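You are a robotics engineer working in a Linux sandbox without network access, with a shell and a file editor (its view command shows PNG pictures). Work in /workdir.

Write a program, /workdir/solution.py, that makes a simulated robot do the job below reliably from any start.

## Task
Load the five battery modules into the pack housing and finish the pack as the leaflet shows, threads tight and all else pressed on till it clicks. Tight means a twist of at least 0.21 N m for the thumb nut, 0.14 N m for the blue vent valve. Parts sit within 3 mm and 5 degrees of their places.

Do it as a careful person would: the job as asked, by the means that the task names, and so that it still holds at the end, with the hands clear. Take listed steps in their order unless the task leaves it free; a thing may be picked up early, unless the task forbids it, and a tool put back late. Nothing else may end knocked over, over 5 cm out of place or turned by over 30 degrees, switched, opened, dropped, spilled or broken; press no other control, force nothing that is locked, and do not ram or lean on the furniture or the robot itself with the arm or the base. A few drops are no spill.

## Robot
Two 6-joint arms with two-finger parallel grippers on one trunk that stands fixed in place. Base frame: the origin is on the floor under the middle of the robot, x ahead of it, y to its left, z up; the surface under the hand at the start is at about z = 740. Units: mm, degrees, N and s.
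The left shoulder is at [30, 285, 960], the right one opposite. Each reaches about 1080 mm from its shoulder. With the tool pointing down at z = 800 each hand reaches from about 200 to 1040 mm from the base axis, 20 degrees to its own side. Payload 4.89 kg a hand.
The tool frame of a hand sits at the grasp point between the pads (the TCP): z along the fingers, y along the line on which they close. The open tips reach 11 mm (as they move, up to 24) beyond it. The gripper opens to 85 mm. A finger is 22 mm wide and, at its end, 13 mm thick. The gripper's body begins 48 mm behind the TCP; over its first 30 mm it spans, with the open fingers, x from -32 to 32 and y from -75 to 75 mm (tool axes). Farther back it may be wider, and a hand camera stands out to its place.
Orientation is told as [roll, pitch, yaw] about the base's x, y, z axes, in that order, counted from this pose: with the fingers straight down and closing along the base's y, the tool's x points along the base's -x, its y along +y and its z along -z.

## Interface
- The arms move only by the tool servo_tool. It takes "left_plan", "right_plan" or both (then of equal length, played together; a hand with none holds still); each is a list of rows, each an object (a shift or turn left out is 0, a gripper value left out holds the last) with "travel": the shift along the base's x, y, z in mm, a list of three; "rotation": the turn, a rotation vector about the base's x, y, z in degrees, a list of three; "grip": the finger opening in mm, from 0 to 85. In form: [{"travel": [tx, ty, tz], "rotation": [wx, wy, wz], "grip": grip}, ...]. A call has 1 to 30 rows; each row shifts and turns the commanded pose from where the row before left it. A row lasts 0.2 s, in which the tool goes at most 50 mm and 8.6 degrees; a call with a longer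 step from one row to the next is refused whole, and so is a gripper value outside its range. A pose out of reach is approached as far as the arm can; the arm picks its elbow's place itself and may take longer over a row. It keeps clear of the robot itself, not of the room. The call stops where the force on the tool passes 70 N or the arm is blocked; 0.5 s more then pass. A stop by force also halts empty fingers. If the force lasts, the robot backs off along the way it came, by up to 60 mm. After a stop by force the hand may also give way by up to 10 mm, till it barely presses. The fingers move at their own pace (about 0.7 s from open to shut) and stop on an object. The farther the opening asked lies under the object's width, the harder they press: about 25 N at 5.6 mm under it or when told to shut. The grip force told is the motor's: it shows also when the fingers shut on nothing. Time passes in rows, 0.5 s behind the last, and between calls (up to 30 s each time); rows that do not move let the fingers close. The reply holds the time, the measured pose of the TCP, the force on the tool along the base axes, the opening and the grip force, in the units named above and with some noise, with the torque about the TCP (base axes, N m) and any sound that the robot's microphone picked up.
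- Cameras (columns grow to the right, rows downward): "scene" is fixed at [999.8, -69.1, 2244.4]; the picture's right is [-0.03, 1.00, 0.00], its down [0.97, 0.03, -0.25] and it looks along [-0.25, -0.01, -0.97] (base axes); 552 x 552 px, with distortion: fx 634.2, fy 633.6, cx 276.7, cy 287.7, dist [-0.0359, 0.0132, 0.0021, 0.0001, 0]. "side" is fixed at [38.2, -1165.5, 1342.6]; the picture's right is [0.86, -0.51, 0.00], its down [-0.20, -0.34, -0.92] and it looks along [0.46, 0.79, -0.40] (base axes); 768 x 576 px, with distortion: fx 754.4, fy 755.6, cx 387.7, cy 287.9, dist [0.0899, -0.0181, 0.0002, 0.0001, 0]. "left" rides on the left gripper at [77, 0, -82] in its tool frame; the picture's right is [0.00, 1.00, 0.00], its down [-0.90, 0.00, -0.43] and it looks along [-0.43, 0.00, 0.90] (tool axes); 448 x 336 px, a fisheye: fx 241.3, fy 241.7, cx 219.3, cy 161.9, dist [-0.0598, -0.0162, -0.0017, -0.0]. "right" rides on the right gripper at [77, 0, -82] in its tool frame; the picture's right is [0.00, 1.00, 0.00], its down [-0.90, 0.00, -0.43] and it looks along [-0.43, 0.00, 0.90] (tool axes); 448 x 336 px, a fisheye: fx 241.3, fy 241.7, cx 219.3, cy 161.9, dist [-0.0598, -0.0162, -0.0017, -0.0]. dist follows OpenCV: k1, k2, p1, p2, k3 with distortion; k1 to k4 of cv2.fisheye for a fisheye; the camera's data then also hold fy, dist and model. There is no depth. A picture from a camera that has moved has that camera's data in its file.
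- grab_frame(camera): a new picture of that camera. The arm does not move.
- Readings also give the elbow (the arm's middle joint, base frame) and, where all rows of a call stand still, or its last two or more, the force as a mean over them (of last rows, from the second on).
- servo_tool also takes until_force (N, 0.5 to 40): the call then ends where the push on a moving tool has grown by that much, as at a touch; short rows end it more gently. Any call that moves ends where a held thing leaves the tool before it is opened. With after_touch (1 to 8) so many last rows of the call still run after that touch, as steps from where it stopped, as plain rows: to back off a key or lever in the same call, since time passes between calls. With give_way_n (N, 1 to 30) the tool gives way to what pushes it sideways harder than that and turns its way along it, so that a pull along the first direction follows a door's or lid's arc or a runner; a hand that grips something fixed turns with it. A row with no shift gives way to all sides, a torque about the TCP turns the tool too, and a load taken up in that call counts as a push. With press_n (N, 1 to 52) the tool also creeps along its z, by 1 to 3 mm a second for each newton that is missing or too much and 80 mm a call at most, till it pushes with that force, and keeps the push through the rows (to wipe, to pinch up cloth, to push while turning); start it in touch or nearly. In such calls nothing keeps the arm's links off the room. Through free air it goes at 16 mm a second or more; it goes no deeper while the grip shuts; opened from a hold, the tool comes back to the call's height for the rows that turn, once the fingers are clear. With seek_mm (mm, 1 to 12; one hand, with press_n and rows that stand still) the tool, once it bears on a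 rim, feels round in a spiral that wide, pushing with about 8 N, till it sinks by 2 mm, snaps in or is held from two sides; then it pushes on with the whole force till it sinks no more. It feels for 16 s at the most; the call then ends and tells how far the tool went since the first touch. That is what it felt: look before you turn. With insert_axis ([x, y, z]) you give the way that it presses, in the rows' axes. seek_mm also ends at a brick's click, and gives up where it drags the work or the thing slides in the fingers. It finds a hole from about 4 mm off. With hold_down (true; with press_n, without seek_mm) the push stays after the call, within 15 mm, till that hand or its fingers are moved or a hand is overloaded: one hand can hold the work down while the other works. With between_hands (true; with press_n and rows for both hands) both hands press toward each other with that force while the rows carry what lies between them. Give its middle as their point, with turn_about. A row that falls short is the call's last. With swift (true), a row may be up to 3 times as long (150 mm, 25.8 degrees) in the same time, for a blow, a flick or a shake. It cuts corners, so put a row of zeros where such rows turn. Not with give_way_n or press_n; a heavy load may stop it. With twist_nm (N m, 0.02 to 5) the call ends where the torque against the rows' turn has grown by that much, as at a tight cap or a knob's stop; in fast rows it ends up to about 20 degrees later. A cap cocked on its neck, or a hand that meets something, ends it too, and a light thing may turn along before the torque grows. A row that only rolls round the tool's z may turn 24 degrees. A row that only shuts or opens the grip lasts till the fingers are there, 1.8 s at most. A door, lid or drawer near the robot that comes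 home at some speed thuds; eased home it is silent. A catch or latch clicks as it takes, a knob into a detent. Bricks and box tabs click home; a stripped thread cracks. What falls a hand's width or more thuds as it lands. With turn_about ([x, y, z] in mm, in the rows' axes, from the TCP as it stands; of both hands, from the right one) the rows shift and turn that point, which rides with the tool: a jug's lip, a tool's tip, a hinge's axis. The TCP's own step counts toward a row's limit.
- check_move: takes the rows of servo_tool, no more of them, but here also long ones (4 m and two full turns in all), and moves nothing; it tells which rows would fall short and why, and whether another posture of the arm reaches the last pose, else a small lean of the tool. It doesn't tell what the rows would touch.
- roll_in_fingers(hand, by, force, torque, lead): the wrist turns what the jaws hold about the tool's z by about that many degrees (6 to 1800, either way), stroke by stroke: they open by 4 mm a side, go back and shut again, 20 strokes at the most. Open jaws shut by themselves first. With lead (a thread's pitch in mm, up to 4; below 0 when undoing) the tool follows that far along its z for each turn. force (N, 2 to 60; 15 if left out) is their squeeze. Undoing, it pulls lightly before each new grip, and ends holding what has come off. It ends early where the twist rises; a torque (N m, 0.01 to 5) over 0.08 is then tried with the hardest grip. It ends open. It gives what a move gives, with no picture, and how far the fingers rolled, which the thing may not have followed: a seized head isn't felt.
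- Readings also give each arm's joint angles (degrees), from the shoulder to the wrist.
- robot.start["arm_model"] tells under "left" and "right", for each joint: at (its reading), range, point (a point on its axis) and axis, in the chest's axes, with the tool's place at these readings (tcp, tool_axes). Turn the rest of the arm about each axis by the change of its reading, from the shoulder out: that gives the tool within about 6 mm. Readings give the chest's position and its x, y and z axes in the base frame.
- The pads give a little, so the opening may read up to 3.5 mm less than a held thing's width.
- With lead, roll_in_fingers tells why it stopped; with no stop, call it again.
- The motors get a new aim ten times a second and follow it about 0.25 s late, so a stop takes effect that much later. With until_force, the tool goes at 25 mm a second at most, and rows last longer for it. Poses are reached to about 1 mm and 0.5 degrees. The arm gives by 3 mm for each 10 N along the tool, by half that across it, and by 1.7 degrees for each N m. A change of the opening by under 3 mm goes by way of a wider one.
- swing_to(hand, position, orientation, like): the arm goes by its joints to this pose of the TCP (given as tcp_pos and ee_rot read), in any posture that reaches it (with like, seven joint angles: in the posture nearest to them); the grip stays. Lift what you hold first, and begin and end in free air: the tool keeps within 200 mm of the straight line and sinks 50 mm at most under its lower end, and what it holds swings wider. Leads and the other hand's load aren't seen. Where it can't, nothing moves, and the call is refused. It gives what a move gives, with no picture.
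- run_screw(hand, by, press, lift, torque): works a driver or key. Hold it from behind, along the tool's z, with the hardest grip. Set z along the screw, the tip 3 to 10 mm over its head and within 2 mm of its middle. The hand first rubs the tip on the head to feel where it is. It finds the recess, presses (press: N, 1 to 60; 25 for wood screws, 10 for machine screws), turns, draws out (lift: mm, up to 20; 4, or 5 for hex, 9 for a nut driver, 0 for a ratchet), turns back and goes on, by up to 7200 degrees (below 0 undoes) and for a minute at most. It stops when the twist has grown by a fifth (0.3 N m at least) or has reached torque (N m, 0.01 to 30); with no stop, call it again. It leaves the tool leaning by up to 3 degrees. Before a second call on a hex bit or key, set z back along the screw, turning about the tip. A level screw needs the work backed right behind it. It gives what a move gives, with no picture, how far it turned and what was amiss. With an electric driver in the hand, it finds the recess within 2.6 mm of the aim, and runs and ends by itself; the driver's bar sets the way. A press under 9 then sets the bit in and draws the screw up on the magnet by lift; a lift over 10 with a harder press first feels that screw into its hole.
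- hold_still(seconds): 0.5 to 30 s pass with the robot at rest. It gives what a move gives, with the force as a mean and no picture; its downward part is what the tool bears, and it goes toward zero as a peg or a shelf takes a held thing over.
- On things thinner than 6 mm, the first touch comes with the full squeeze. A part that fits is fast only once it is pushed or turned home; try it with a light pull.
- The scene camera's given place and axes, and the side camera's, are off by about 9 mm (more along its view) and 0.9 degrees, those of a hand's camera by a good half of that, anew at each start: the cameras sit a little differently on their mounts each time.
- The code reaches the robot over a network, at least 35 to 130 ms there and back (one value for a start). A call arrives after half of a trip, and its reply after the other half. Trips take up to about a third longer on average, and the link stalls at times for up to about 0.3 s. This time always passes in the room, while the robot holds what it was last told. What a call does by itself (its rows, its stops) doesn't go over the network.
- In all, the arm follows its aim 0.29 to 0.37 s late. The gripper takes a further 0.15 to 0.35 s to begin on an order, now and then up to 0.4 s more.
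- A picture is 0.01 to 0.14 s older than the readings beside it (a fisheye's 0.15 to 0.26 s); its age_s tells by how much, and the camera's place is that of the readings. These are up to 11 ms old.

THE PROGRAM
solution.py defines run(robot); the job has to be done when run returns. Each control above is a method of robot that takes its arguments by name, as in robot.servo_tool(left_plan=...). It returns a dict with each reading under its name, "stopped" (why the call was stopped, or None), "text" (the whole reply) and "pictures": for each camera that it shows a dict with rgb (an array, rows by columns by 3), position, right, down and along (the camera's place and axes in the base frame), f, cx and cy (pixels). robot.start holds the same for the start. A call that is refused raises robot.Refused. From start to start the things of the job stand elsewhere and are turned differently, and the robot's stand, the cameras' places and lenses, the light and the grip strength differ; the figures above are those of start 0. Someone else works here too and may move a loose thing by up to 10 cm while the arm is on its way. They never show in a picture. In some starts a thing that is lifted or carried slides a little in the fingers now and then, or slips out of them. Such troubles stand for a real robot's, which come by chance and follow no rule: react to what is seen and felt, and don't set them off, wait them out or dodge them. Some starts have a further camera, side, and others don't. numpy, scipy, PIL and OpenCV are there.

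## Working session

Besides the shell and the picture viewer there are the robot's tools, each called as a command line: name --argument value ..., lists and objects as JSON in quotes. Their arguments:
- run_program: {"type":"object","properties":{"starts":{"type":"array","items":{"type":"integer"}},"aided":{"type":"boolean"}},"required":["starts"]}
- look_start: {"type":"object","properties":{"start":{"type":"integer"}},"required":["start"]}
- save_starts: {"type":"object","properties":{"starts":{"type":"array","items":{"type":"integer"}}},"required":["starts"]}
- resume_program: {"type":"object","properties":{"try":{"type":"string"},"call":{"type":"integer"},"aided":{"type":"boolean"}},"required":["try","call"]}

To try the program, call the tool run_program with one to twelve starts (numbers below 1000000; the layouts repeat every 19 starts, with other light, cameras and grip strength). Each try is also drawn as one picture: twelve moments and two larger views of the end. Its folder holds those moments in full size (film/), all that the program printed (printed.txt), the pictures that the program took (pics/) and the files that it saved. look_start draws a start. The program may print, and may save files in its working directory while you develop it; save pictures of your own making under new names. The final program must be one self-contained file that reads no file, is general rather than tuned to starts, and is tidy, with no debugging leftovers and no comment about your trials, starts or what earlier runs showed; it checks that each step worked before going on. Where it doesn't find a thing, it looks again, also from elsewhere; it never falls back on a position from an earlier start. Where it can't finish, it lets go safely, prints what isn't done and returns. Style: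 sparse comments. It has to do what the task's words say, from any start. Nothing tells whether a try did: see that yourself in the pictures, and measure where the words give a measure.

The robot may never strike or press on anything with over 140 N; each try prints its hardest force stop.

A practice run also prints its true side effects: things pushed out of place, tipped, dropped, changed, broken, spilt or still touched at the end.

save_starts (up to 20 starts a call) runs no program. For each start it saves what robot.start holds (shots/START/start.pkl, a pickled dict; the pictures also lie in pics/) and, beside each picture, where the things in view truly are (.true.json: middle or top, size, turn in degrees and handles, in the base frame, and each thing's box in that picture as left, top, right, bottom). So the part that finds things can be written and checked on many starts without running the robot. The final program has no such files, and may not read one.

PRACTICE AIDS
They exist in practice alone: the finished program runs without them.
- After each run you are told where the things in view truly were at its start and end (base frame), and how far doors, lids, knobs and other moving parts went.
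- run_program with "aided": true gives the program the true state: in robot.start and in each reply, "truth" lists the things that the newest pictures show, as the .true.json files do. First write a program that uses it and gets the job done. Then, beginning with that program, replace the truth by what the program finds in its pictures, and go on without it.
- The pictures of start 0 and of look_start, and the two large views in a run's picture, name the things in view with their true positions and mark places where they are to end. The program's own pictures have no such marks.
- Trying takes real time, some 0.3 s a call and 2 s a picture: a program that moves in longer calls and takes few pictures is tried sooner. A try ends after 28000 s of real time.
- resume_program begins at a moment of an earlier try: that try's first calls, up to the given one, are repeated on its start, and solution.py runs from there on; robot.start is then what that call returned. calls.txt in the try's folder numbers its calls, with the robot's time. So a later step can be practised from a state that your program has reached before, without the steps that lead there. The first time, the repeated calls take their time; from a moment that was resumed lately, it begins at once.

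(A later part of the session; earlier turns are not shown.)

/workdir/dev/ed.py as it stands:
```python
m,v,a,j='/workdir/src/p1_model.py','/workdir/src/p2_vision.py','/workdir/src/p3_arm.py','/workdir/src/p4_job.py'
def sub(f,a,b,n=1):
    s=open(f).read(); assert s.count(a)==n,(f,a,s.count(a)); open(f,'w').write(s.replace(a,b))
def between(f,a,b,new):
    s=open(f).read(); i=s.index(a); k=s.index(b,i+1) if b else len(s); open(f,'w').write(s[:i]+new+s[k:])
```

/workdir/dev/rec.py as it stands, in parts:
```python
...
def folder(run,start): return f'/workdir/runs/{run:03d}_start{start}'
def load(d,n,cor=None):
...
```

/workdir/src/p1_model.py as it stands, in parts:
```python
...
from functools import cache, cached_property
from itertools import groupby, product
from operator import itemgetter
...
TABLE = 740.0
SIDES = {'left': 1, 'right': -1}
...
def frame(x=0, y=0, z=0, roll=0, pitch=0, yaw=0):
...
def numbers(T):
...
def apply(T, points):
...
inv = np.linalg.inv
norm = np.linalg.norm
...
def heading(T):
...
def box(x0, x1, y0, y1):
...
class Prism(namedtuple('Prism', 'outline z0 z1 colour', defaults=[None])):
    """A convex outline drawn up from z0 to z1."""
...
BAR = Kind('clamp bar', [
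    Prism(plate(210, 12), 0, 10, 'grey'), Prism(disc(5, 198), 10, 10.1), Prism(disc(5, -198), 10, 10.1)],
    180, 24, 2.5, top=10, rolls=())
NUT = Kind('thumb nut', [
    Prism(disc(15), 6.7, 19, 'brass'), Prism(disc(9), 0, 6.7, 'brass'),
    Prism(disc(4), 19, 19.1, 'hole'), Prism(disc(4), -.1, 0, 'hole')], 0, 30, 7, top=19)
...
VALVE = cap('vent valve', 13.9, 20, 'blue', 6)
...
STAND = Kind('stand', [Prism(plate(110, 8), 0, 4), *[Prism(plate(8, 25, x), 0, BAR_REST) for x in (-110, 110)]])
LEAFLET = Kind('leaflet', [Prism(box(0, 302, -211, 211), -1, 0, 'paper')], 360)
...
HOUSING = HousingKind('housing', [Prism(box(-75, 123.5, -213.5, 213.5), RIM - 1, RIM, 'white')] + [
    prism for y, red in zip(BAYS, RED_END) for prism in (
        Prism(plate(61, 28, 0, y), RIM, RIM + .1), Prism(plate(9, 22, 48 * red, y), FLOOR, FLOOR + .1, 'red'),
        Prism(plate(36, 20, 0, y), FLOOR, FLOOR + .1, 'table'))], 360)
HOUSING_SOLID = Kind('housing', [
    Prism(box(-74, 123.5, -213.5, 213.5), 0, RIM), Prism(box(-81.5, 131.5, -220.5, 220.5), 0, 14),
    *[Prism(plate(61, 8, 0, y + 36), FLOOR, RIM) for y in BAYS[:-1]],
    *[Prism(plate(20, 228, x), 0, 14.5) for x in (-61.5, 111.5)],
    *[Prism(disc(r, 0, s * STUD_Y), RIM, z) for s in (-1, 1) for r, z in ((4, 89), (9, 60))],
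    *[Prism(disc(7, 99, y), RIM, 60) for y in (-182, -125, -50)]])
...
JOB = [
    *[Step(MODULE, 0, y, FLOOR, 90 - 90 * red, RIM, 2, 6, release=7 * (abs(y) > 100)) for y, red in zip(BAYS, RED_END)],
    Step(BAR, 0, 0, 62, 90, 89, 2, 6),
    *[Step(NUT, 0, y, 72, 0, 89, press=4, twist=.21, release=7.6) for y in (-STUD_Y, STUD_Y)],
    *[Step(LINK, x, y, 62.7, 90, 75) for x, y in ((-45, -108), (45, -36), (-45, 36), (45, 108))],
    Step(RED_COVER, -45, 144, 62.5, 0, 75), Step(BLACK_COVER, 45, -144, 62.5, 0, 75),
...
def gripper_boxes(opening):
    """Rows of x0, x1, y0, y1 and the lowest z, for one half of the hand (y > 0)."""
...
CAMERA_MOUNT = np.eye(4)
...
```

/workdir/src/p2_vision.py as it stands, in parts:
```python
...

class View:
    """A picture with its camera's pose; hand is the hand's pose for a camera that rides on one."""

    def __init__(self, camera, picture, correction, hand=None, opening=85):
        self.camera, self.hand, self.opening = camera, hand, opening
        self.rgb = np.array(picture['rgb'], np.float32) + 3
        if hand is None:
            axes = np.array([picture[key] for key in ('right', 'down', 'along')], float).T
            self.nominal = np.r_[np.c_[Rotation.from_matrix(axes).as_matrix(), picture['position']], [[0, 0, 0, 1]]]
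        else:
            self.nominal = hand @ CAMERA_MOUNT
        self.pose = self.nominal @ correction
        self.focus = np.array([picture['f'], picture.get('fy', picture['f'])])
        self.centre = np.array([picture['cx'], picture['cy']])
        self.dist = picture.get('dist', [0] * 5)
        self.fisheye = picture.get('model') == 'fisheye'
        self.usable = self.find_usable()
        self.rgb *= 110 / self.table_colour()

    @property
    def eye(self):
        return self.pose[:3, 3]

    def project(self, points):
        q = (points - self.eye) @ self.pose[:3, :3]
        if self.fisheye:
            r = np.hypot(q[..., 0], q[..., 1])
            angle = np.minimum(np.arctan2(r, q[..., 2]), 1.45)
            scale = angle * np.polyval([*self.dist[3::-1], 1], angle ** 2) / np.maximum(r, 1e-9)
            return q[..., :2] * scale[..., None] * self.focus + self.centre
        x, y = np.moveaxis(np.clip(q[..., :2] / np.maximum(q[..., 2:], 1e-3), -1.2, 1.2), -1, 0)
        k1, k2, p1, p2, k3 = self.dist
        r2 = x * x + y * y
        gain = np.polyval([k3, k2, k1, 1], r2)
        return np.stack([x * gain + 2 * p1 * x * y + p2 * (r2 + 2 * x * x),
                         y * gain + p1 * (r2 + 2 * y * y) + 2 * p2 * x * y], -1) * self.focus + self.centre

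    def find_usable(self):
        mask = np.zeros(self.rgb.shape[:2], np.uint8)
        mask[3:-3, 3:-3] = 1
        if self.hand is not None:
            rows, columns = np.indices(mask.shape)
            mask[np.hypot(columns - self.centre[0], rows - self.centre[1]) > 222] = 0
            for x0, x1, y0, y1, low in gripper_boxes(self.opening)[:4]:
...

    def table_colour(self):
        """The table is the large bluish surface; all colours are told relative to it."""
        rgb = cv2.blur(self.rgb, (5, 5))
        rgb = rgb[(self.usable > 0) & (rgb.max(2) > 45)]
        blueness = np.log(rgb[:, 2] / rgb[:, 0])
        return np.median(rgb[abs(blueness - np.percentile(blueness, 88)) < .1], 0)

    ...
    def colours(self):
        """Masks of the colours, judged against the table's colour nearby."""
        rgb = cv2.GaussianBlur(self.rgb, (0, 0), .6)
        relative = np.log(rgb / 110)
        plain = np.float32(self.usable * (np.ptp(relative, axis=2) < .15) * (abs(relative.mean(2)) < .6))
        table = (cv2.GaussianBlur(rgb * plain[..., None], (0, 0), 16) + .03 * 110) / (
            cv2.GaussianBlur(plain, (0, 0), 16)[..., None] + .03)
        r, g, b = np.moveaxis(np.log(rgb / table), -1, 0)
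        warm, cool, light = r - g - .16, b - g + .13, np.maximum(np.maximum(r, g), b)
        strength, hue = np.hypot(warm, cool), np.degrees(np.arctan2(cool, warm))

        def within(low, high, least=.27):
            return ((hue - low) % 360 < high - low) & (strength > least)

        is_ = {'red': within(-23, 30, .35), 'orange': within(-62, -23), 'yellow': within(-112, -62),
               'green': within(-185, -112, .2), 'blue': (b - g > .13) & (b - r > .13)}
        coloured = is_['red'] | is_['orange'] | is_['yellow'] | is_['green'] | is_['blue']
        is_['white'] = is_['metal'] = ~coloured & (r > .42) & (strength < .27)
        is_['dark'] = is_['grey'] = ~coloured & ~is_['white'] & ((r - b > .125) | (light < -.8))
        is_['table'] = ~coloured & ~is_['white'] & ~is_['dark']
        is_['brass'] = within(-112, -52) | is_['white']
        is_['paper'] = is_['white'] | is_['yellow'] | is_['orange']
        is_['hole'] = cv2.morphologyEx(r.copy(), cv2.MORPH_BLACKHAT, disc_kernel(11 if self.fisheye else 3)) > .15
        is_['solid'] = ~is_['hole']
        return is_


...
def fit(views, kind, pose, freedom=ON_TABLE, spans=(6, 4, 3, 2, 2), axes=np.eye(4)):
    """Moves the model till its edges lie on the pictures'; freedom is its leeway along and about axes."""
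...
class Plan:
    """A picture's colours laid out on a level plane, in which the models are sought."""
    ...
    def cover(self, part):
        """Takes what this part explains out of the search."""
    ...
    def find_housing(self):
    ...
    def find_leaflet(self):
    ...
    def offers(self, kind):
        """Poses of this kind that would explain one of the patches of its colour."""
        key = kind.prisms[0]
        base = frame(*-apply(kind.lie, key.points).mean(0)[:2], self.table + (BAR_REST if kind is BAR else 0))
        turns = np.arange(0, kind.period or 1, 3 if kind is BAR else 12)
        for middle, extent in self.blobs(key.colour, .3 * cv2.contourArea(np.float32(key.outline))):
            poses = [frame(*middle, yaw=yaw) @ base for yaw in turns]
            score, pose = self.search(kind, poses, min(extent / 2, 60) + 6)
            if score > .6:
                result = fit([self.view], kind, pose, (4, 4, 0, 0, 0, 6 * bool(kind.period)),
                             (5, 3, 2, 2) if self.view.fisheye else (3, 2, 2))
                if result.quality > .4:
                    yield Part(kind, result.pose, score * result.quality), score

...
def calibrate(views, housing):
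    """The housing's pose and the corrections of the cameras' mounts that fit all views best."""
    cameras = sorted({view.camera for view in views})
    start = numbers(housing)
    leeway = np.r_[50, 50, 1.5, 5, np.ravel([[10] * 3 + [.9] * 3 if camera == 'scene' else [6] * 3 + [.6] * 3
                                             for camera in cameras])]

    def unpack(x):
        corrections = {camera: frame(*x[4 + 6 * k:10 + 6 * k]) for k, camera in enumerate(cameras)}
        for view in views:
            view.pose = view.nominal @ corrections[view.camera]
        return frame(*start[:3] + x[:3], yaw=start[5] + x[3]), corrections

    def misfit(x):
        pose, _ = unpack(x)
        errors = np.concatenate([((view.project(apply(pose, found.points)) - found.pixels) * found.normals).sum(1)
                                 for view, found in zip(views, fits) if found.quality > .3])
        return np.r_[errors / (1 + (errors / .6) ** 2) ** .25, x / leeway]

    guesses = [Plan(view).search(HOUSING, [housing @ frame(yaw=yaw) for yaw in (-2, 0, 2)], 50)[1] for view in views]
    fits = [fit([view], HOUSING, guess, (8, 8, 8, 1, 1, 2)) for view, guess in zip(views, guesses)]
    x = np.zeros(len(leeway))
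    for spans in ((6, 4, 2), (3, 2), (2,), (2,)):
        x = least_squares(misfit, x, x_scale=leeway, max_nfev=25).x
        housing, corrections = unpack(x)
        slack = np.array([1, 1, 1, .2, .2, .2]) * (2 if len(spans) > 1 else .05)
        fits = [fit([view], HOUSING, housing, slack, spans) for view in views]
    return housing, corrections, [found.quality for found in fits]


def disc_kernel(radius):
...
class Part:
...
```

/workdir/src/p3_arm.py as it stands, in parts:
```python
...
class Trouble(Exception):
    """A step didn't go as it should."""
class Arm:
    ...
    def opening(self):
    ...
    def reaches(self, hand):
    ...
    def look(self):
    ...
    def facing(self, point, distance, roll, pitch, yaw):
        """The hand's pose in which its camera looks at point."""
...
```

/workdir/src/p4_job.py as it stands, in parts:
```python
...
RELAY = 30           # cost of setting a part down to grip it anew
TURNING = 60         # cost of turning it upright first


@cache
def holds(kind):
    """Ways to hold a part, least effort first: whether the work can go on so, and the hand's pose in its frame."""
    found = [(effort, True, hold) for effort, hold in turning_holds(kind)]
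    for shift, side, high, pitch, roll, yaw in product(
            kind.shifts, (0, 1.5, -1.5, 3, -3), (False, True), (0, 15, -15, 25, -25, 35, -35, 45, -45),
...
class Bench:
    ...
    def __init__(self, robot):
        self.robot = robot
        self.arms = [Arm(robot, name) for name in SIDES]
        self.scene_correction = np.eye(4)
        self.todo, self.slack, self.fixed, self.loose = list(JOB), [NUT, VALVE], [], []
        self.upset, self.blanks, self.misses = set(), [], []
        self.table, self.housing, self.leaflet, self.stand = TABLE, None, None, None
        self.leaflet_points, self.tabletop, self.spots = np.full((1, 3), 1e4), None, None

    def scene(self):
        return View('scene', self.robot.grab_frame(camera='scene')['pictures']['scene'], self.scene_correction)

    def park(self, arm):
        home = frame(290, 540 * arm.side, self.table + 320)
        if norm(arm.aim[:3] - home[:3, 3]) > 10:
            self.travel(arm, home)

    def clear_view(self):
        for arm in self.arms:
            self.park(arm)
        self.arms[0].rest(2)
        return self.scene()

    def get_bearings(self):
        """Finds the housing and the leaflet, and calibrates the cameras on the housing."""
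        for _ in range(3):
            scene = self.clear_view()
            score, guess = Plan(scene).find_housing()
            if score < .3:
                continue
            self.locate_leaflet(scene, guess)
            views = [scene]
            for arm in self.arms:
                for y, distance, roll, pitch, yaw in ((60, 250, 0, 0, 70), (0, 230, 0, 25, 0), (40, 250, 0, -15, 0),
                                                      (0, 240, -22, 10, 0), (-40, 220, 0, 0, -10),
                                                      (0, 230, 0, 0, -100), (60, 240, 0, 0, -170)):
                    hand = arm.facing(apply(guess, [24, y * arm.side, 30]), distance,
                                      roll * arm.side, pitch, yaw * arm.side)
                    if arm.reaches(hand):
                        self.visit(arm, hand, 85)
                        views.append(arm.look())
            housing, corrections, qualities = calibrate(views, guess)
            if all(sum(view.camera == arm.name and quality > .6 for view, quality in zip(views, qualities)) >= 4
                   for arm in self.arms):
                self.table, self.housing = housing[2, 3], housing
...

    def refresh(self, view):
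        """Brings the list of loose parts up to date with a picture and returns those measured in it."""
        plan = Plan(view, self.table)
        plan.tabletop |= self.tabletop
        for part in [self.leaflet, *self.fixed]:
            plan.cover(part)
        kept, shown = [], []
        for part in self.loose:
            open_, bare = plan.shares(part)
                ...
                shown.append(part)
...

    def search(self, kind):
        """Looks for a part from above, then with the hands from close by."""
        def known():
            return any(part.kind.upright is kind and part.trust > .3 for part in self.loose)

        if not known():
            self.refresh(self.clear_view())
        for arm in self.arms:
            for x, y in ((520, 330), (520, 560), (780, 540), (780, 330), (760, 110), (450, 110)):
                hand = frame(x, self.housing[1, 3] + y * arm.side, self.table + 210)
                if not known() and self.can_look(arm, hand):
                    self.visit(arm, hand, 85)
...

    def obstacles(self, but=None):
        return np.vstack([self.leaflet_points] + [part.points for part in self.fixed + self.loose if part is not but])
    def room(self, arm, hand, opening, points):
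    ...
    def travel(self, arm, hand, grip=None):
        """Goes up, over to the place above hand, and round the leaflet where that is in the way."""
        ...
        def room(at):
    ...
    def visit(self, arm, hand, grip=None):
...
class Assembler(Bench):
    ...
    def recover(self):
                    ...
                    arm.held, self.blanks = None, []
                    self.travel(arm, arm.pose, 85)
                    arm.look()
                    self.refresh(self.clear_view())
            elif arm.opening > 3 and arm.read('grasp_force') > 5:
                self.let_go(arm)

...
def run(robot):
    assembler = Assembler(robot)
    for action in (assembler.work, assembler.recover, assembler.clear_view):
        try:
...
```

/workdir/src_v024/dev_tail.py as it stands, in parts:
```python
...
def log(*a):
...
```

```bash
cd /workdir/dev; cat > t32.py <<'EOF'
from rec import *
rows=[]
for d in glob.glob('/workdir/shots/*'):
    s=pickle.load(open(d+'/start.pkl','rb')); p=s['pictures']['scene']
    rows.append((int(d.split('/')[-1]),p,s))
for d in glob.glob('/workdir/runs/02[45]_*'):
    p=pickle.load(open(d+'/v000.pkl','rb')); rows.append((int(d.split('start')[-1]),p,None))
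seen=set()
for n,p,s in sorted(rows,key=lambda r:-r[1]['position'][2]):
    if n in seen: continue
    seen.add(n)
    e=np.array(p['position']); a=np.array(p['along']); t=e+a*(740-e[2])/a[2]
    print(f"{n}:{e.round().astype(int).tolist()} el{np.degrees(np.arcsin(-a[2])):.0f} f{p['f']:.0f}",end='; ')
print()
print(set(tuple(s['chest position']) for n,p,s in rows if s), set(tuple(sorted(s['pictures'])) for n,p,s in rows if s))
print(np.array([s['pictures']['side']['position'] for n,p,s in rows if s and 'side' in s['pictures']]).round()[:12].tolist())
print(np.array([s['left_tcp_pos']+s['right_tcp_pos'] for n,p,s in rows if s]).min(0),np.array([s['left_tcp_pos']+s['right_tcp_pos'] for n,p,s in rows if s]).max(0))
EOF
python t32.py
```

```text
1056:[718, -56, 2308] el81 f665; 1033:[731, 240, 2295] el82 f573; 3:[280, 135, 2294] el78 f596; 15:[786, 5, 2291] el86 f676; 1050:[841, 114, 2287] el82 f583; 1025:[196, 294, 2284] el69 f634; 6:[826, -6, 2274] el78 f664; 8:[347, 133, 2273] el72 f693; 10:[200, 41, 2267] el74 f726; 1030:[762, 98, 2266] el82 f562; 22:[296, 400, 2265] el75 f536; 1004:[787, 195, 2264] el79 f717; 34:[360, -12, 2260] el79 f733; 1032:[925, -24, 2248] el74 f684; 0:[1000, -69, 2244] el76 f634; 1055:[104, -15, 2244] el71 f690; 1046:[669, 233, 2244] el83 f733; 1048:[905, -290, 2240] el72 f598; 1012:[856, 422, 2239] el74 f693; 1027:[846, 76, 2239] el80 f693; 1014:[290, 342, 2234] el70 f640; 1016:[586, -327, 2232] el78 f593; 36:[351, 332, 2232] el75 f733; 30:[-11, 65, 2216] el65 f683; 1008:[983, -68, 2204] el75 f733; 1039:[253, 91, 2200] el75 f590; 35:[947, 306, 2200] el71 f696; 1021:[750, 388, 2184] el71 f629; 1038:[348, 337, 2184] el75 f652; 1007:[1019, 328, 2183] el71 f630; 1040:[986, -421, 2161] el71 f638; 1035:[15, -147, 2153] el67 f591; 1029:[895, -758, 1993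] el55 f590; 1015:[742, 34, 1986] el86 f442; 41:[695, 193, 1974] el81 f489; 18:[707, -225, 1966] el81 f488; 1044:[910, 186, 1958] el71 f464; 11:[354, 51, 1958] el83 f515; 7:[722, -92, 1956] el83 f469; 1010:[885, 69, 1942] el75 f420; 29:[711, -144, 1939] el83 f545; 1037:[274, 97, 1937] el75 f526; 1034:[888, 222, 1933] el73 f424; 1026:[745, -16, 1932] el83 f535; 1043:[662, 11, 1929] el85 f456; 1051:[294, 29, 1929] el78 f576; 1005:[719, 90, 1928] el85 f491; 1022:[839, -212, 1927] el81 f476; 1017:[775, -66, 1926] el77 f503; 1024:[461, 76, 1918] el81 f491; 1042:[317, -164, 1918] el75 f498; 27:[450, 192, 1917] el73 f540; 1045:[844, 29, 1917] el78 f499; 1053:[443, 197, 1914] el73 f542; 1052:[396, 248, 1913] el75 f478; 1003:[496, 114, 1913] el73 f527; 16:[762, 190, 1907] el77 f536; 28:[417, 48, 1907] el86 f519; 1049:[834, 9, 1905] el80 f462; 42:[424, 88, 1904] el81 f429; 5:[901, 226, 1903] el73 f491; 32:[507, -252, 1903] el78 f495; 1013:[852, -41, 1903] el72 f507; 26:[771, 349, 1903] el75 f438; 1018:[166, 113, 1902] el68 f498; 1002:[775, 24, 1901] el80 f479; 4:[850, 38, 1900] el80 f467; 45:[968, 177, 1897] el71 f485; 1041:[496, 181, 1896] el74 f529; 1054:[370, 86, 1896] el81 f449; 2:[418, -47, 1896] el83 f495; 17:[473, 324, 1892] el77 f538; 1019:[687, 250, 1891] el81 f495; 1:[806, 45, 1891] el78 f527; 1036:[143, -120, 1887] el69 f423; 21:[367, -47, 1886] el81 f525; 14:[861, 13, 1883] el74 f466; 1009:[403, 84, 1883] el75 f509; 1028:[746, 105, 1879] el77 f552; 33:[763, 180, 1877] el75 f472; 1023:[210, -222, 1877] el69 f540; 9:[274, 83, 1874] el75 f466; 1031:[304, -188, 1874] el68 f409; 13:[996, -133, 1873] el71 f507; 1000:[476, 251, 1866] el75 f504; 1047:[844, -141, 1866] el74 f491; 20:[345, -89, 1865] el75 f462; 39:[453, 283, 1864] el74 f558; 40:[727, 193, 1863] el77 f493; 1020:[520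, 266, 1851] el71 f456; 1011:[1007, -97, 1848] el69 f459; 12:[492, 337, 1848] el75 f472; 1001:[459, -433, 1845] el68 f508; 31:[510, 396, 1831] el70 f532; 1057:[425, 346, 1827] el73 f482; 37:[734, 807, 1701] el52 f516; 25:[942, -709, 1541] el47 f507; 44:[207, 770, 1518] el46 f620; 1006:[97, 828, 1499] el39 f698; 43:[124, 770, 1494] el41 f641; 
{(-0.1, -0.1, 959.8), (-0.1, -0.1, 959.9), (0.1, -0.1, 959.8), (-0.1, -0.0, 960.3), (-0.0, 0.0, 959.8), (0.1, 0.0, 960.0), (0.2, -0.1, 959.9), (0.0, 0.1, 960.0), (-0.2, 0.0, 960.1), (0.0, 0.0, 959.9), (0.1, 0.0, 960.1), (-0.1, -0.0, 960.0), (0.0, 0.1, 960.1), (0.0, 0.1, 960.2), (0.0, -0.2, 960.2), (0.1, -0.0, 959.9), (0.1, 0.1, 960.0), (0.3, -0.0, 960.1), (0.2, 0.1, 960.0), (-0.2, 0.1, 960.1), (0.0, 0.1, 959.9), (0.2, -0.0, 959.9), (0.1, 0.1, 960.1), (-0.1, 0.1, 960.0), (-0.0, -0.2, 959.9), (0.2, 0.1, 960.1), (0.2, 0.1, 960.2), (-0.0, -0.1, 960.0), (-0.2, 0.1, 959.9), (0.1, 0.1, 959.9), (0.1, -0.2, 959.9), (0.2, 0.1, 959.9), (-0.0, -0.1, 960.1), (-0.1, 0.2, 960.0), (-0.1, -0.1, 960.0), (-0.1, -0.1, 960.1), (0.0, -0.1, 959.8), (0.1, -0.1, 960.0), (0.0, -0.0, 960.0), (0.2, -0.1, 960.0), (0.0, -0.1, 959.9), (0.1, -0.1, 960.2), (-0.0, 0.3, 960.1), (0.0, -0.0, 960.1), (-0.1, 0.2, 959.9)} {('left', 'right', 'scene', 'side')}
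[[110.0, 978.0, 1214.0], [217.0, 1095.0, 1368.0], [158.0, 749.0, 1282.0], [332.0, 850.0, 1178.0], [65.0, 748.0, 1297.0], [-23.0, -715.0, 1269.0], [301.0, -872.0, 1155.0], [393.0, 944.0, 1188.0], [61.0, 690.0, 1193.0], [175.0, -715.0, 1299.0], [603.0, 1070.0, 1122.0], [285.0, -810.0, 1175.0]]
[ 473.8   20.4 1014.8  445.9 -535.6 1015.6] [ 675.1  345.6 1124.   693.3 -175.5 1121. ]
```

```bash
cd /workdir/dev; cat > t33.py <<'EOF'
from rec import *
R=[];M=set()
for d in glob.glob('/workdir/shots/*'):
    s=pickle.load(open(d+'/start.pkl','rb'))
    for c in SIDES:
        p=s['pictures'][c]; H=frame(*s[c+'_tcp_pos'],*s[c+'_ee_rot'])
        T=np.eye(4); T[:3,:3]=Rotation.from_matrix(np.array([p[k] for k in('right','down','along')],float).T).as_matrix(); T[:3,3]=p['position']
        R.append(np.r_[numbers(inv(H@CAMERA_MOUNT)@T),p['f'],p['cx'],p['cy'],p['dist'][:2],np.asarray(p['rgb']).mean(),s[c+'_ee_rot']]); M.add((p.get('model'),np.shape(p['rgb'])))
R=np.array(R); print(len(R),M); print(R.min(0)); print(R.max(0))
print(sorted(R[:,6].round())[::8])
L=[]
for n in range(20,46):
    for r in (24,25):
        if os.path.exists(folder(r,n)) and n not in (43,44):
            v=load(folder(r,n),0); pl=Plan(v); s,g=pl.find_housing(); pl.cover(Part(HOUSING_SOLID,g)); s2,l=pl.find_leaflet()
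            t=np.argwhere(pl.tabletop)*2+Plan.CORNER
            L.append(np.r_[numbers(g)[[0,1,5]],s,numbers(l)[[0,1,5]],s2,t.min(0),t.max(0)])
L=np.array(L); print(L.min(0)); print(L.max(0)); print(np.median(L,0))
EOF
python t33.py; cat mk.sh; sed -n 1,200p x4.py | head -50
```

```text
158 {('fisheye', (336, 448, 3))}
[ -0.9   -2.27  -0.71  -0.09  -0.12  -0.14 241.3  219.3  161.9   -0.06  -0.02  76.48  -0.2   -0.1    0.  ]
[  1.     0.95   2.82   0.21   0.1    0.1  241.3  219.3  161.9   -0.06  -0.02 142.36   0.     0.     0.1 ]
[241.0, 241.0, 241.0, 241.0, 241.0, 241.0, 241.0, 241.0, 241.0, 241.0, 241.0, 241.0, 241.0, 241.0, 241.0, 241.0, 241.0, 241.0, 241.0, 241.0]
[ 478.77  -91.16   -1.      0.44  826.04 -126.24   -7.87    0.5   298.   -684.   1062.    512.  ]
[ 648.63  129.3     1.      0.71 1000.26  129.16    6.16    0.7   520.   -460.   1234.    718.  ]
[ 569.61   20.26    0.      0.53  922.68   27.91   -2.5     0.55  448.   -580.   1138.    606.  ]
#!/bin/sh
cd /workdir; (cat src/p[0-9]*.py; echo "$2"; cat dev/$1; cat src/dev_tail.py) > solution.py; python -m pyflakes solution.py 2>/dev/null | grep -v redefin; wc -l solution.py


class Test(Assembler):
    def truth(self, kind):
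        o = self.robot.r.grab_frame(camera='scene'); self.robot.calls += 1
        return [(t['centre'], t['yaw'], t['tilt']) for t in o.get('truth') or [] if kind.name in t['name']]
    def toss(self, step, rng):
        arm, _ = self.pick(step)
        spots = self.spots[(self.spots[:, 0] < 760) & (self.spots[:, 1] * arm.side > 250) & (abs(self.spots[:, 1]) < 520) & (self.spots[:, 0] > 540)]
        gap = cKDTree(self.obstacles()[:, :2]).query(spots)[0]; xy = spots[np.argmax(gap)]
        for _ in range(50):
            hand = frame(*xy, self.table + 60, rng.choice([-1, 1]) * rng.uniform(*TOSS), rng.uniform(-25, 25), rng.uniform(-90, 90) + 20 * arm.side)
            if arm.reaches(self.aloft(arm, hand, arm.held)): break
        self.visit(arm, hand)
        low = apply(arm.pose @ arm.held.pose, arm.held.kind.points)[:, 2].min()
        goal = arm.aim - (low - self.table - DROP) * UP
        if self.room(arm, frame(*goal), 85, self.obstacles()) > 10 and lowest_point(frame(*goal), 40) > self.table + 5: arm.go(goal, pace=20)
        arm.grip(85); arm.rest(8)
        self.recover()
        log('TOSSED', step.kind.name, xy, self.truth(step.kind))
def run(robot):
    global TURNING
    t = Test(robot); t.get_bearings(); rng = np.random.default_rng(int(t.housing[0, 3] + t.housing[1, 3] * 7) % 1000)
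    def right(step):
        arm, _ = t.fetch(step); t.set_down(arm)
    for kind in KINDS:
        step = next(s for s in JOB if s.kind is kind)
        t.todo.sort(key=lambda s: s is not step)
        try:
            TURNING = 200; t.recover(); t.toss(step, rng); TURNING = -100
            t.examine(step)
            if any(p.kind.roll for p in t.loose if p.kind.upright is kind):
                t.insist(right, step)
                t.clear_view(); log('RESULT', kind.name, t.truth(kind))
                print(kind.name, 'righted')
        except Trouble as e:
            print(kind.name, 'FAILED', e)
        t.upset.discard(kind)
    t.recover(); t.clear_view()
```

```bash
cd /workdir; cp -r src src_v025; cat > /tmp/e3.py <<'EOF'
import sys; sys.path.insert(0,'/workdir/dev')
from ed import *
between(v,"class View:","    def table_colour(self):",'''class View:
    """A picture of a hand's fisheye camera, with the hand's pose and opening."""

    def __init__(self, camera, picture, correction, hand, opening):
        self.camera, self.hand = camera, hand
        self.pose = hand @ CAMERA_MOUNT @ correction
        self.rgb = np.array(picture['rgb'], np.float32) + 3
        self.focus = np.array([picture['f'], picture['fy']])
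        self.centre = np.array([picture['cx'], picture['cy']])
        self.dist = picture['dist']
        self.usable = self.find_usable(opening)
        self.rgb *= 110 / self.table_colour()

    @property
    def eye(self):
        return self.pose[:3, 3]

    def project(self, points):
        q = (points - self.eye) @ self.pose[:3, :3]
        r = np.hypot(q[..., 0], q[..., 1])
        angle = np.minimum(np.arctan2(r, q[..., 2]), 1.45)
        scale = angle * np.polyval([*self.dist[3::-1], 1], angle ** 2) / np.maximum(r, 1e-9)
        return q[..., :2] * scale[..., None] * self.focus + self.centre

    def find_usable(self, opening):
        mask = np.zeros(self.rgb.shape[:2], np.uint8)
        mask[3:-3, 3:-3] = 1
        rows, columns = np.indices(mask.shape)
        mask[np.hypot(columns - self.centre[0], rows - self.centre[1]) > 222] = 0
        for (x0, x1, y0, y1, low), s in product(gripper_boxes(opening)[:4], (-1, 1)):
            solid = Prism(box(x0 - 1, x1 + 1, s * y0, s * (y1 + 2)), low - 1, 70)
            outline = self.project(apply(self.hand, solid.points))
            cv2.fillConvexPoly(mask, cv2.convexHull(outline.round().astype(np.int32)), 0)
        return cv2.erode(mask, np.ones((3, 3), np.uint8))

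''')
sub(v,"disc_kernel(11 if self.fisheye else 3)","disc_kernel(11)")
sub(v,"""                result = fit([self.view], kind, pose, (4, 4, 0, 0, 0, 6 * bool(kind.period)),
                             (5, 3, 2, 2) if self.view.fisheye else (3, 2, 2))
""","""                spans = (5, 3, 2, 2) if self.view.eye[2] < self.table + 350 else (3, 2, 2)
                result = fit([self.view], kind, pose, (4, 4, 0, 0, 0, 6 * bool(kind.period)), spans)
""")
sub(v,"""    leeway = np.r_[50, 50, 1.5, 5, np.ravel([[10] * 3 + [.9] * 3 if camera == 'scene' else [6] * 3 + [.6] * 3
                                             for camera in cameras])]
""","""    leeway = np.r_[50, 50, 1.5, 5, [6, 6, 6, .6, .6, .6] * len(cameras)]
""")
sub(v,"view.pose = view.nominal @ corrections[view.camera]","view.pose = view.hand @ CAMERA_MOUNT @ corrections[view.camera]")
sub(j,"""TURNING = 60         # cost of turning it upright first
""","""TURNING = 60         # cost of turning it upright first

# Places to look from: x, y from the middle toward the hand's own side, height over the table, and pitch.
HOUSING_VIEWS = ((540, 20, 380, 0), (660, 180, 380, 0), (430, 180, 380, 0))
LEAFLET_VIEWS = ((750, 20, 560, -24), (750, 200, 560, -24), (650, 100, 560, -20))
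OVERVIEWS = ((720, 30, 340, -8), (760, 340, 340, -8), (500, 340, 340, 0))
CLOSE_VIEWS = [(x, y, 210, 0) for x, y in ((520, 330), (520, 560), (780, 540), (780, 330), (760, 110), (450, 110))]
""")
between(j,"        self.scene_correction = np.eye(4)","    def refresh(self, view):",'''        self.todo, self.slack, self.fixed, self.loose = list(JOB), [NUT, VALVE], [], []
        self.upset, self.blanks, self.misses = set(), [], []
        self.table, self.middle, self.housing, self.leaflet, self.stand = TABLE, 0, None, None, None
        self.leaflet_points, self.tabletop, self.spots = np.full((1, 3), 1e4), None, None

    def park(self, arm):
        home = frame(290, 540 * arm.side, self.table + 320)
        if norm(arm.aim[:3] - home[:3, 3]) > 10:
            self.travel(arm, home)

    def clear_hands(self):
        for arm in self.arms:
            self.park(arm)

    def can_look(self, arm, hand):
        return arm.reaches(hand) and self.room(arm, hand, 85, self.leaflet_points) > 15

    def views_from(self, places):
        """Yields a picture from each place, first with the hand that is already out."""
        for arm, (x, y, height, pitch) in product(sorted(self.arms, key=lambda arm: -arm.aim[0]), places):
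            hand = frame(x, self.middle + y * arm.side, self.table + height, pitch=pitch)
            if self.can_look(arm, hand):
                self.visit(arm, hand, 85)
                yield arm.look()

    def locate(self, kind, find, places):
        for view in self.views_from(places):
            score, pose = find(Plan(view, self.table))
            log('LOCATE', kind.name, score, numbers(pose))
            if score > .4:
                return pose
        raise Trouble(f"the {kind.name} wasn't found")

    def locate_leaflet(self):
        self.leaflet = Part(LEAFLET, self.locate(LEAFLET, Plan.find_leaflet, LEAFLET_VIEWS))
        self.leaflet_points = apply(self.leaflet.pose, np.mgrid[0:302:21j, -214:214:30j, 4:5].reshape(3, -1).T)

    def locate_housing(self):
        """Measures the housing from many sides, which also calibrates the cameras."""
        for attempt in range(3):
            guess, views = self.locate(HOUSING, Plan.find_housing, HOUSING_VIEWS[attempt:]), []
            for arm in sorted(self.arms, key=lambda arm: -arm.aim[0]):
                for y, distance, roll, pitch, yaw in ((60, 250, 0, 0, 70), (0, 230, 0, 25, 0), (40, 250, 0, -15, 0),
                                                      (0, 240, -22, 10, 0), (-40, 220, 0, 0, -10),
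                                                      (0, 230, 0, 0, -100), (60, 240, 0, 0, -170)):
                    hand = arm.facing(apply(guess, [24, y * arm.side, 30]), distance,
                                      roll * arm.side, pitch, yaw * arm.side)
                    if self.can_look(arm, hand):
                        self.visit(arm, hand, 85)
                        views.append(arm.look())
            housing, corrections, qualities = calibrate(views, guess)
            log('CAL', numbers(housing), np.array(qualities))
            good = Counter(view.camera for view, quality in zip(views, qualities) if quality > .6)
            if all(good[arm.name] >= 4 for arm in self.arms):
                for arm in self.arms:
                    arm.correction = corrections[arm.name]
                self.housing, self.middle, self.table = housing, housing[1, 3], housing[2, 3]
                self.fixed.append(Part(HOUSING_SOLID, housing))
                return
        raise Trouble("the housing wasn't measured")

    def get_bearings(self):
        self.locate_leaflet()
        self.locate_housing()
        self.locate_leaflet()
        views = list(self.views_from(OVERVIEWS))
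        self.tabletop = np.max([Plan(view, self.table).tabletop for view in views], 0)
        self.spots = np.argwhere(cv2.erode(self.tabletop, disc_kernel(40))[::10, ::10]) * 10 * Plan.CELL + Plan.CORNER
        for view in views:
            self.refresh(view)
        self.search(BAR)
        bar = max((part for part in self.loose if part.kind is BAR), key=lambda part: part.trust)
        self.stand = Part(STAND, frame(*bar.xy, self.table, yaw=heading(bar.pose)))

''')
between(j,"    def search(self, kind):","    def obstacles(self",'''    def search(self, kind):
        """Looks for a part from high up, then from close by."""
        views = chain(self.views_from(OVERVIEWS), self.views_from(CLOSE_VIEWS))
        while not any(part.kind.upright is kind and part.trust > .3 for part in self.loose):
            view = next(views, None)
            if not view:
                self.blanks = []
                raise Trouble(f"no {kind.name} was found")
            self.refresh(view)

''')
sub(j,"""                    self.travel(arm, arm.pose, 85)
                    arm.look()
                    self.refresh(self.clear_view())
""","""                    self.travel(arm, arm.pose, 85)
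                    arm.look()
                    for view in self.views_from(OVERVIEWS):
                        self.refresh(view)
""")
sub(j,"assembler.clear_view)","assembler.clear_hands)")
sub(m,"from itertools import groupby, product","from itertools import chain, groupby, product")
EOF
python /tmp/e3.py; cat > dev/x5.py <<'EOF'


def run(robot):
    t = Assembler(robot); t.get_bearings()
    log('BEARINGS', numbers(t.housing), numbers(t.leaflet.pose), len(t.spots))
    for p in t.loose: log('PART', p.kind.name, numbers(p.pose)[[0, 1, 5]], p.trust)
    print(sorted(Counter(p.kind.name[:8] for p in t.loose).items()) == sorted(Counter(s.kind.name[:8] for s in JOB).items()))
    t.clear_hands()
EOF
dev/mk.sh x5.py ""
```

```text
1601 solution.py
```

run_program --starts '[43,44,34,35,1006,1003]' --aided true

```text
start 43: the program ran to its end; ended at 151 s after 79 calls; force stops 0; side effects: none; picture: runs/029_start43/film.png
truly, at the start (base frame, mm): small battery module middle [524.0, 403.0, 766.0], turned -4.0 degrees; small battery module middle [628.0, 391.0, 766.0], turned -4.0 degrees; small battery module middle [718.0, 394.0, 766.0], turned -162.0 degrees; small battery module middle [543.0, -273.0, 766.0], turned 6.0 degrees; small battery module middle [620.0, -267.0, 766.0], turned 1.0 degrees; black clamp bar middle [765.0, 54.0, 757.0], turned -91.0 degrees; thumb nut middle [818.0, 323.0, 749.0], turned -150.0 degrees; thumb nut middle [828.0, 252.0, 749.0], turned 39.0 degrees; orange busbar link middle [853.0, -371.0, 750.0], turned -17.0 degrees; orange busbar link middle [759.0, -385.0, 750.0], turned -114.0 degrees; orange busbar link middle [820.0, -268.0, 750.0], turned -63.0 degrees; orange busbar link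 middle [844.0, 11.0, 750.0], turned -65.0 degrees; red pole cover middle [823.0, 124.0, 751.0], turned -91.0 degrees; black pole cover middle [745.0, -260.0, 751.0], turned 124.0 degrees; yellow coolant cap middle [487.0, 247.0, 751.0], turned 11.0 degrees; yellow coolant cap middle [767.0, 494.0, 751.0], turned -163.0 degrees
truly, at the end (base frame, mm): small battery module middle [524.0, 403.0, 766.0], turned -4.0 degrees; small battery module middle [628.0, 391.0, 766.0], turned -4.0 degrees; small battery module middle [718.0, 394.0, 766.0], turned -162.0 degrees; small battery module middle [543.0, -273.0, 766.0], turned 6.0 degrees; small battery module middle [620.0, -267.0, 766.0], turned 1.0 degrees; black clamp bar middle [765.0, 54.0, 757.0], turned -91.0 degrees; thumb nut middle [818.0, 323.0, 749.0], turned -150.0 degrees; thumb nut middle [828.0, 252.0, 749.0], turned 39.0 degrees; orange busbar link middle [853.0, -371.0, 750.0], turned -17.0 degrees; orange busbar link middle [759.0, -385.0, 750.0], turned -114.0 degrees; orange busbar link middle [820.0, -268.0, 750.0], turned -63.0 degrees; orange busbar link middle [844.0, 11.0, 750.0], turned -65.0 degrees; red pole cover middle [823.0, 124.0, 751.0], turned -91.0 degrees; black pole cover middle [745.0, -260.0, 751.0], turned 124.0 degrees; yellow coolant cap middle [487.0, 247.0, 751.0], turned 11.0 degrees; yellow coolant cap middle [767.0, 494.0, 751.0], turned -163.0 degrees
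False
real 209 cpu 37

start 44: the program ran to its end; ended at 131 s after 73 calls; force stops 0; side effects: none; picture: runs/029_start44/film.png
truly, at the start (base frame, mm): small battery module middle [436.0, 275.0, 766.0], turned 88.0 degrees; small battery module middle [461.0, 416.0, 766.0], turned 160.0 degrees; small battery module middle [600.0, 359.0, 766.0], turned 178.0 degrees; small battery module middle [512.0, -386.0, 766.0], turned 86.0 degrees; small battery module middle [535.0, -298.0, 766.0], turned 79.0 degrees; black clamp bar middle [670.0, 12.0, 757.0], turned -91.0 degrees; thumb nut middle [699.0, 298.0, 749.0], turned 40.0 degrees; thumb nut middle [751.0, -15.0, 749.0], turned -57.0 degrees; orange busbar link middle [815.0, -399.0, 750.0], turned 51.0 degrees; orange busbar link middle [692.0, -445.0, 750.0], turned 43.0 degrees; orange busbar link middle [827.0, -282.0, 750.0], turned 42.0 degrees; orange busbar link middle [744.0, -192.0, 750.0], turned -88.0 degrees; red pole cover middle [741.0, 74.0, 751.0], turned 168.0 degrees; black pole cover middle [763.0, -95.0, 751.0], turned 9.0 degrees; yellow coolant cap middle [768.0, 348.0, 751.0], turned -63.0 degrees; yellow coolant cap middle [725.0, 143.0, 751.0], turned -19.0 degrees
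truly, at the end (base frame, mm): small battery module middle [436.0, 275.0, 766.0], turned 88.0 degrees; small battery module middle [461.0, 416.0, 766.0], turned 160.0 degrees; small battery module middle [600.0, 359.0, 766.0], turned 178.0 degrees; small battery module middle [512.0, -386.0, 766.0], turned 86.0 degrees; small battery module middle [535.0, -298.0, 766.0], turned 79.0 degrees; black clamp bar middle [670.0, 12.0, 757.0], turned -91.0 degrees; thumb nut middle [699.0, 298.0, 749.0], turned 40.0 degrees; thumb nut middle [751.0, -15.0, 749.0], turned -57.0 degrees; orange busbar link middle [815.0, -399.0, 750.0], turned 51.0 degrees; orange busbar link middle [692.0, -445.0, 750.0], turned 43.0 degrees; orange busbar link middle [827.0, -282.0, 750.0], turned 42.0 degrees; orange busbar link middle [744.0, -192.0, 750.0], turned -88.0 degrees; red pole cover middle [741.0, 74.0, 751.0], turned 168.0 degrees; black pole cover middle [763.0, -95.0, 751.0], turned 9.0 degrees; yellow coolant cap middle [768.0, 348.0, 751.0], turned -63.0 degrees; yellow coolant cap middle [725.0, 143.0, 751.0], turned -19.0 degrees
True
real 171 cpu 36

start 34: the program ran to its end; ended at 132 s after 73 calls; force stops 0; side effects: none; picture: runs/029_start34/film.png
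truly, at the start (base frame, mm): small battery module middle [574.0, 349.0, 766.0], turned 11.0 degrees; small battery module middle [663.0, 306.0, 766.0], turned 3.0 degrees; small battery module middle [761.0, 338.0, 766.0], turned 9.0 degrees; small battery module middle [683.0, -522.0, 766.0], turned -14.0 degrees; small battery module middle [649.0, -327.0, 766.0], turned -93.0 degrees; black clamp bar middle [810.0, -30.0, 757.0], turned -90.0 degrees; thumb nut middle [940.0, -39.0, 749.0], turned -106.0 degrees; thumb nut middle [977.0, -261.0, 749.0], turned 176.0 degrees; orange busbar link middle [744.0, -375.0, 750.0], turned -85.0 degrees; orange busbar link middle [929.0, -322.0, 750.0], turned 169.0 degrees; orange busbar link middle [816.0, -274.0, 750.0], turned 179.0 degrees; orange busbar link middle [977.0, -419.0, 750.0], turned -31.0 degrees; red pole cover middle [911.0, -165.0, 751.0], turned -124.0 degrees; black pole cover middle [881.0, -119.0, 751.0], turned 1.0 degrees; yellow coolant cap middle [996.0, 321.0, 751.0], turned 101.0 degrees; yellow coolant cap middle [767.0, 237.0, 751.0], turned -80.0 degrees
truly, at the end (base frame, mm): small battery module middle [574.0, 349.0, 766.0], turned 11.0 degrees; small battery module middle [663.0, 306.0, 766.0], turned 3.0 degrees; small battery module middle [761.0, 338.0, 766.0], turned 9.0 degrees; small battery module middle [683.0, -522.0, 766.0], turned -14.0 degrees; small battery module middle [649.0, -327.0, 766.0], turned -93.0 degrees; black clamp bar middle [810.0, -30.0, 757.0], turned -90.0 degrees; thumb nut middle [940.0, -39.0, 749.0], turned -106.0 degrees; thumb nut middle [977.0, -261.0, 749.0], turned 176.0 degrees; orange busbar link middle [744.0, -375.0, 750.0],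 turned -85.0 degrees; orange busbar link middle [929.0, -322.0, 750.0], turned 169.0 degrees; orange busbar link middle [816.0, -274.0, 750.0], turned 179.0 degrees; orange busbar link middle [977.0, -419.0, 750.0], turned -31.0 degrees; red pole cover middle [911.0, -165.0, 751.0], turned -124.0 degrees; black pole cover middle [881.0, -119.0, 751.0], turned 1.0 degrees; yellow coolant cap middle [996.0, 321.0, 751.0], turned 101.0 degrees; yellow coolant cap middle [767.0, 237.0, 751.0], turned -80.0 degrees
True
real 194 cpu 32

start 35: the program ran to its end; ended at 130 s after 73 calls; force stops 0; side effects: none; picture: runs/029_start35/film.png
truly, at the start (base frame, mm): small battery module middle [430.0, 389.0, 766.0], turned 161.0 degrees; small battery module middle [550.0, 404.0, 766.0], turned -12.0 degrees; small battery module middle [803.0, 373.0, 766.0], turned 3.0 degrees; small battery module middle [413.0, -258.0, 766.0], turned -2.0 degrees; small battery module middle [510.0, -238.0, 766.0], turned -4.0 degrees; black clamp bar middle [675.0, 58.0, 757.0], turned -84.0 degrees; thumb nut middle [655.0, 320.0, 749.0], turned -177.0 degrees; thumb nut middle [767.0, 59.0, 749.0], turned 9.0 degrees; orange busbar link middle [585.0, -268.0, 750.0], turned -86.0 degrees; orange busbar link middle [478.0, -393.0, 750.0], turned 9.0 degrees; orange busbar link middle [634.0, -457.0, 750.0], turned 116.0 degrees; orange busbar link middle [694.0, -257.0, 750.0], turned 51.0 degrees; red pole cover middle [720.0, 328.0, 751.0], turned -80.0 degrees; black pole cover middle [570.0, -191.0, 751.0], turned 178.0 degrees; yellow coolant cap middle [542.0, 304.0, 751.0], turned -154.0 degrees; yellow coolant cap middle [629.0, 388.0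, 751.0], turned -127.0 degrees
truly, at the end (base frame, mm): small battery module middle [430.0, 389.0, 766.0], turned 161.0 degrees; small battery module middle [550.0, 404.0, 766.0], turned -12.0 degrees; small battery module middle [803.0, 373.0, 766.0], turned 3.0 degrees; small battery module middle [413.0, -258.0, 766.0], turned -2.0 degrees; small battery module middle [510.0, -238.0, 766.0], turned -4.0 degrees; black clamp bar middle [675.0, 58.0, 757.0], turned -84.0 degrees; thumb nut middle [655.0, 320.0, 749.0], turned -177.0 degrees; thumb nut middle [767.0, 59.0, 749.0], turned 9.0 degrees; orange busbar link middle [585.0, -268.0, 750.0], turned -86.0 degrees; orange busbar link middle [478.0, -393.0, 750.0], turned 9.0 degrees; orange busbar link middle [634.0, -457.0, 750.0], turned 116.0 degrees; orange busbar link middle [694.0, -257.0, 750.0], turned 51.0 degrees; red pole cover middle [720.0, 328.0, 751.0], turned -80.0 degrees; black pole cover middle [570.0, -191.0, 751.0], turned 178.0 degrees; yellow coolant cap middle [542.0, 304.0, 751.0], turned -154.0 degrees; yellow coolant cap middle [629.0, 388.0, 751.0], turned -127.0 degrees
False
real 176 cpu 34

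start 1006: the program ran to its end; ended at 133 s after 73 calls; force stops 0; side effects: none; picture: runs/029_start1006/film.png
truly, at the start (base frame, mm): small battery module middle [509.0, 399.0, 766.0], turned 13.0 degrees; small battery module middle [621.0, 540.0, 766.0], turned 177.0 degrees; small battery module middle [715.0, 419.0, 766.0], turned 7.0 degrees; small battery module middle [571.0, -242.0, 766.0], turned 167.0 degrees; small battery module middle [576.0, -430.0, 766.0], turned -91.0 degrees; black clamp bar middle [779.0, 60.0, 757.0], turned -89.0 degrees; thumb nut middle [855.0, 152.0, 749.0], turned 37.0 degrees; thumb nut middle [921.0, -268.0, 749.0], turned 171.0 degrees; orange busbar link middle [838.0, -433.0, 750.0], turned -140.0 degrees; orange busbar link middle [754.0, -204.0, 750.0], turned -161.0 degrees; orange busbar link middle [659.0, -227.0, 750.0], turned 74.0 degrees; orange busbar link middle [873.0, -173.0, 750.0], turned 85.0 degrees; red pole cover middle [837.0, 257.0, 751.0], turned 18.0 degrees; black pole cover middle [868.0, 92.0, 751.0], turned 30.0 degrees; yellow coolant cap middle [850.0, -60.0, 751.0], turned 163.0 degrees; yellow coolant cap middle [595.0, 348.0, 751.0], turned -86.0 degrees
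truly, at the end (base frame, mm): small battery module middle [509.0, 399.0, 766.0], turned 13.0 degrees; small battery module middle [621.0, 540.0, 766.0], turned 177.0 degrees; small battery module middle [715.0, 419.0, 766.0], turned 7.0 degrees; small battery module middle [571.0, -242.0, 766.0], turned 167.0 degrees; small battery module middle [576.0, -430.0, 766.0], turned -91.0 degrees; black clamp bar middle [779.0, 60.0, 757.0], turned -89.0 degrees; thumb nut middle [855.0, 152.0, 749.0], turned 37.0 degrees; thumb nut middle [921.0, -268.0, 749.0], turned 171.0 degrees; orange busbar link middle [838.0, -433.0, 750.0], turned -140.0 degrees; orange busbar link middle [754.0, -204.0, 750.0], turned -161.0 degrees; orange busbar link middle [659.0, -227.0, 750.0], turned 74.0 degrees; orange busbar link middle [873.0, -173.0, 750.0], turned 85.0 degrees; red pole cover middle [837.0, 257.0, 751.0], turned 18.0 degrees; black pole cover middle [868.0, 92.0, 751.0], turned 30.0 degrees; yellow coolant cap middle [850.0, -60.0, 751.0], turned 163.0 degrees; yellow coolant cap middle [595.0, 348.0, 751.0], turned -86.0 degrees
False
real 185 cpu 34

start 1003: the program ran to its end; ended at 134 s after 73 calls; force stops 0; side effects: none; picture: runs/029_start1003/film.png
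truly, at the start (base frame, mm): small battery module middle [574.0, 349.0, 766.0], turned 11.0 degrees; small battery module middle [663.0, 306.0, 766.0], turned 3.0 degrees; small battery module middle [761.0, 338.0, 766.0], turned 9.0 degrees; small battery module middle [683.0, -522.0, 766.0], turned -14.0 degrees; small battery module middle [649.0, -327.0, 766.0], turned -93.0 degrees; black clamp bar middle [810.0, -30.0, 757.0], turned -90.0 degrees; thumb nut middle [940.0, -39.0, 749.0], turned -106.0 degrees; thumb nut middle [977.0, -261.0, 749.0], turned 176.0 degrees; orange busbar link middle [744.0, -375.0, 750.0], turned -85.0 degrees; orange busbar link middle [929.0, -322.0, 750.0], turned 169.0 degrees; orange busbar link middle [816.0, -274.0, 750.0], turned 179.0 degrees; orange busbar link middle [977.0, -419.0, 750.0], turned -31.0 degrees; red pole cover middle [911.0, -165.0, 751.0], turned -124.0 degrees; black pole cover middle [881.0, -119.0, 751.0], turned 1.0 degrees; yellow coolant cap middle [996.0, 321.0, 751.0], turned 101.0 degrees; yellow coolant cap middle [767.0, 237.0, 751.0], turned -80.0 degrees
truly, at the end (base frame, mm): small battery module middle [574.0, 349.0, 766.0], turned 11.0 degrees; small battery module middle [663.0, 306.0, 766.0], turned 3.0 degrees; small battery module middle [761.0, 338.0, 766.0], turned 9.0 degrees; small battery module middle [683.0, -522.0, 766.0], turned -14.0 degrees; small battery module middle [649.0, -327.0, 766.0], turned -93.0 degrees; black clamp bar middle [810.0, -30.0, 757.0], turned -90.0 degrees; thumb nut middle [940.0, -39.0, 749.0], turned -106.0 degrees; thumb nut middle [977.0, -261.0, 749.0], turned 176.0 degrees; orange busbar link middle [744.0, -375.0, 750.0],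 turned -85.0 degrees; orange busbar link middle [929.0, -322.0, 750.0], turned 169.0 degrees; orange busbar link middle [816.0, -274.0, 750.0], turned 179.0 degrees; orange busbar link middle [977.0, -419.0, 750.0], turned -31.0 degrees; red pole cover middle [911.0, -165.0, 751.0], turned -124.0 degrees; black pole cover middle [881.0, -119.0, 751.0], turned 1.0 degrees; yellow coolant cap middle [996.0, 321.0, 751.0], turned 101.0 degrees; yellow coolant cap middle [767.0, 237.0, 751.0], turned -80.0 degrees
True
real 189 cpu 33
```

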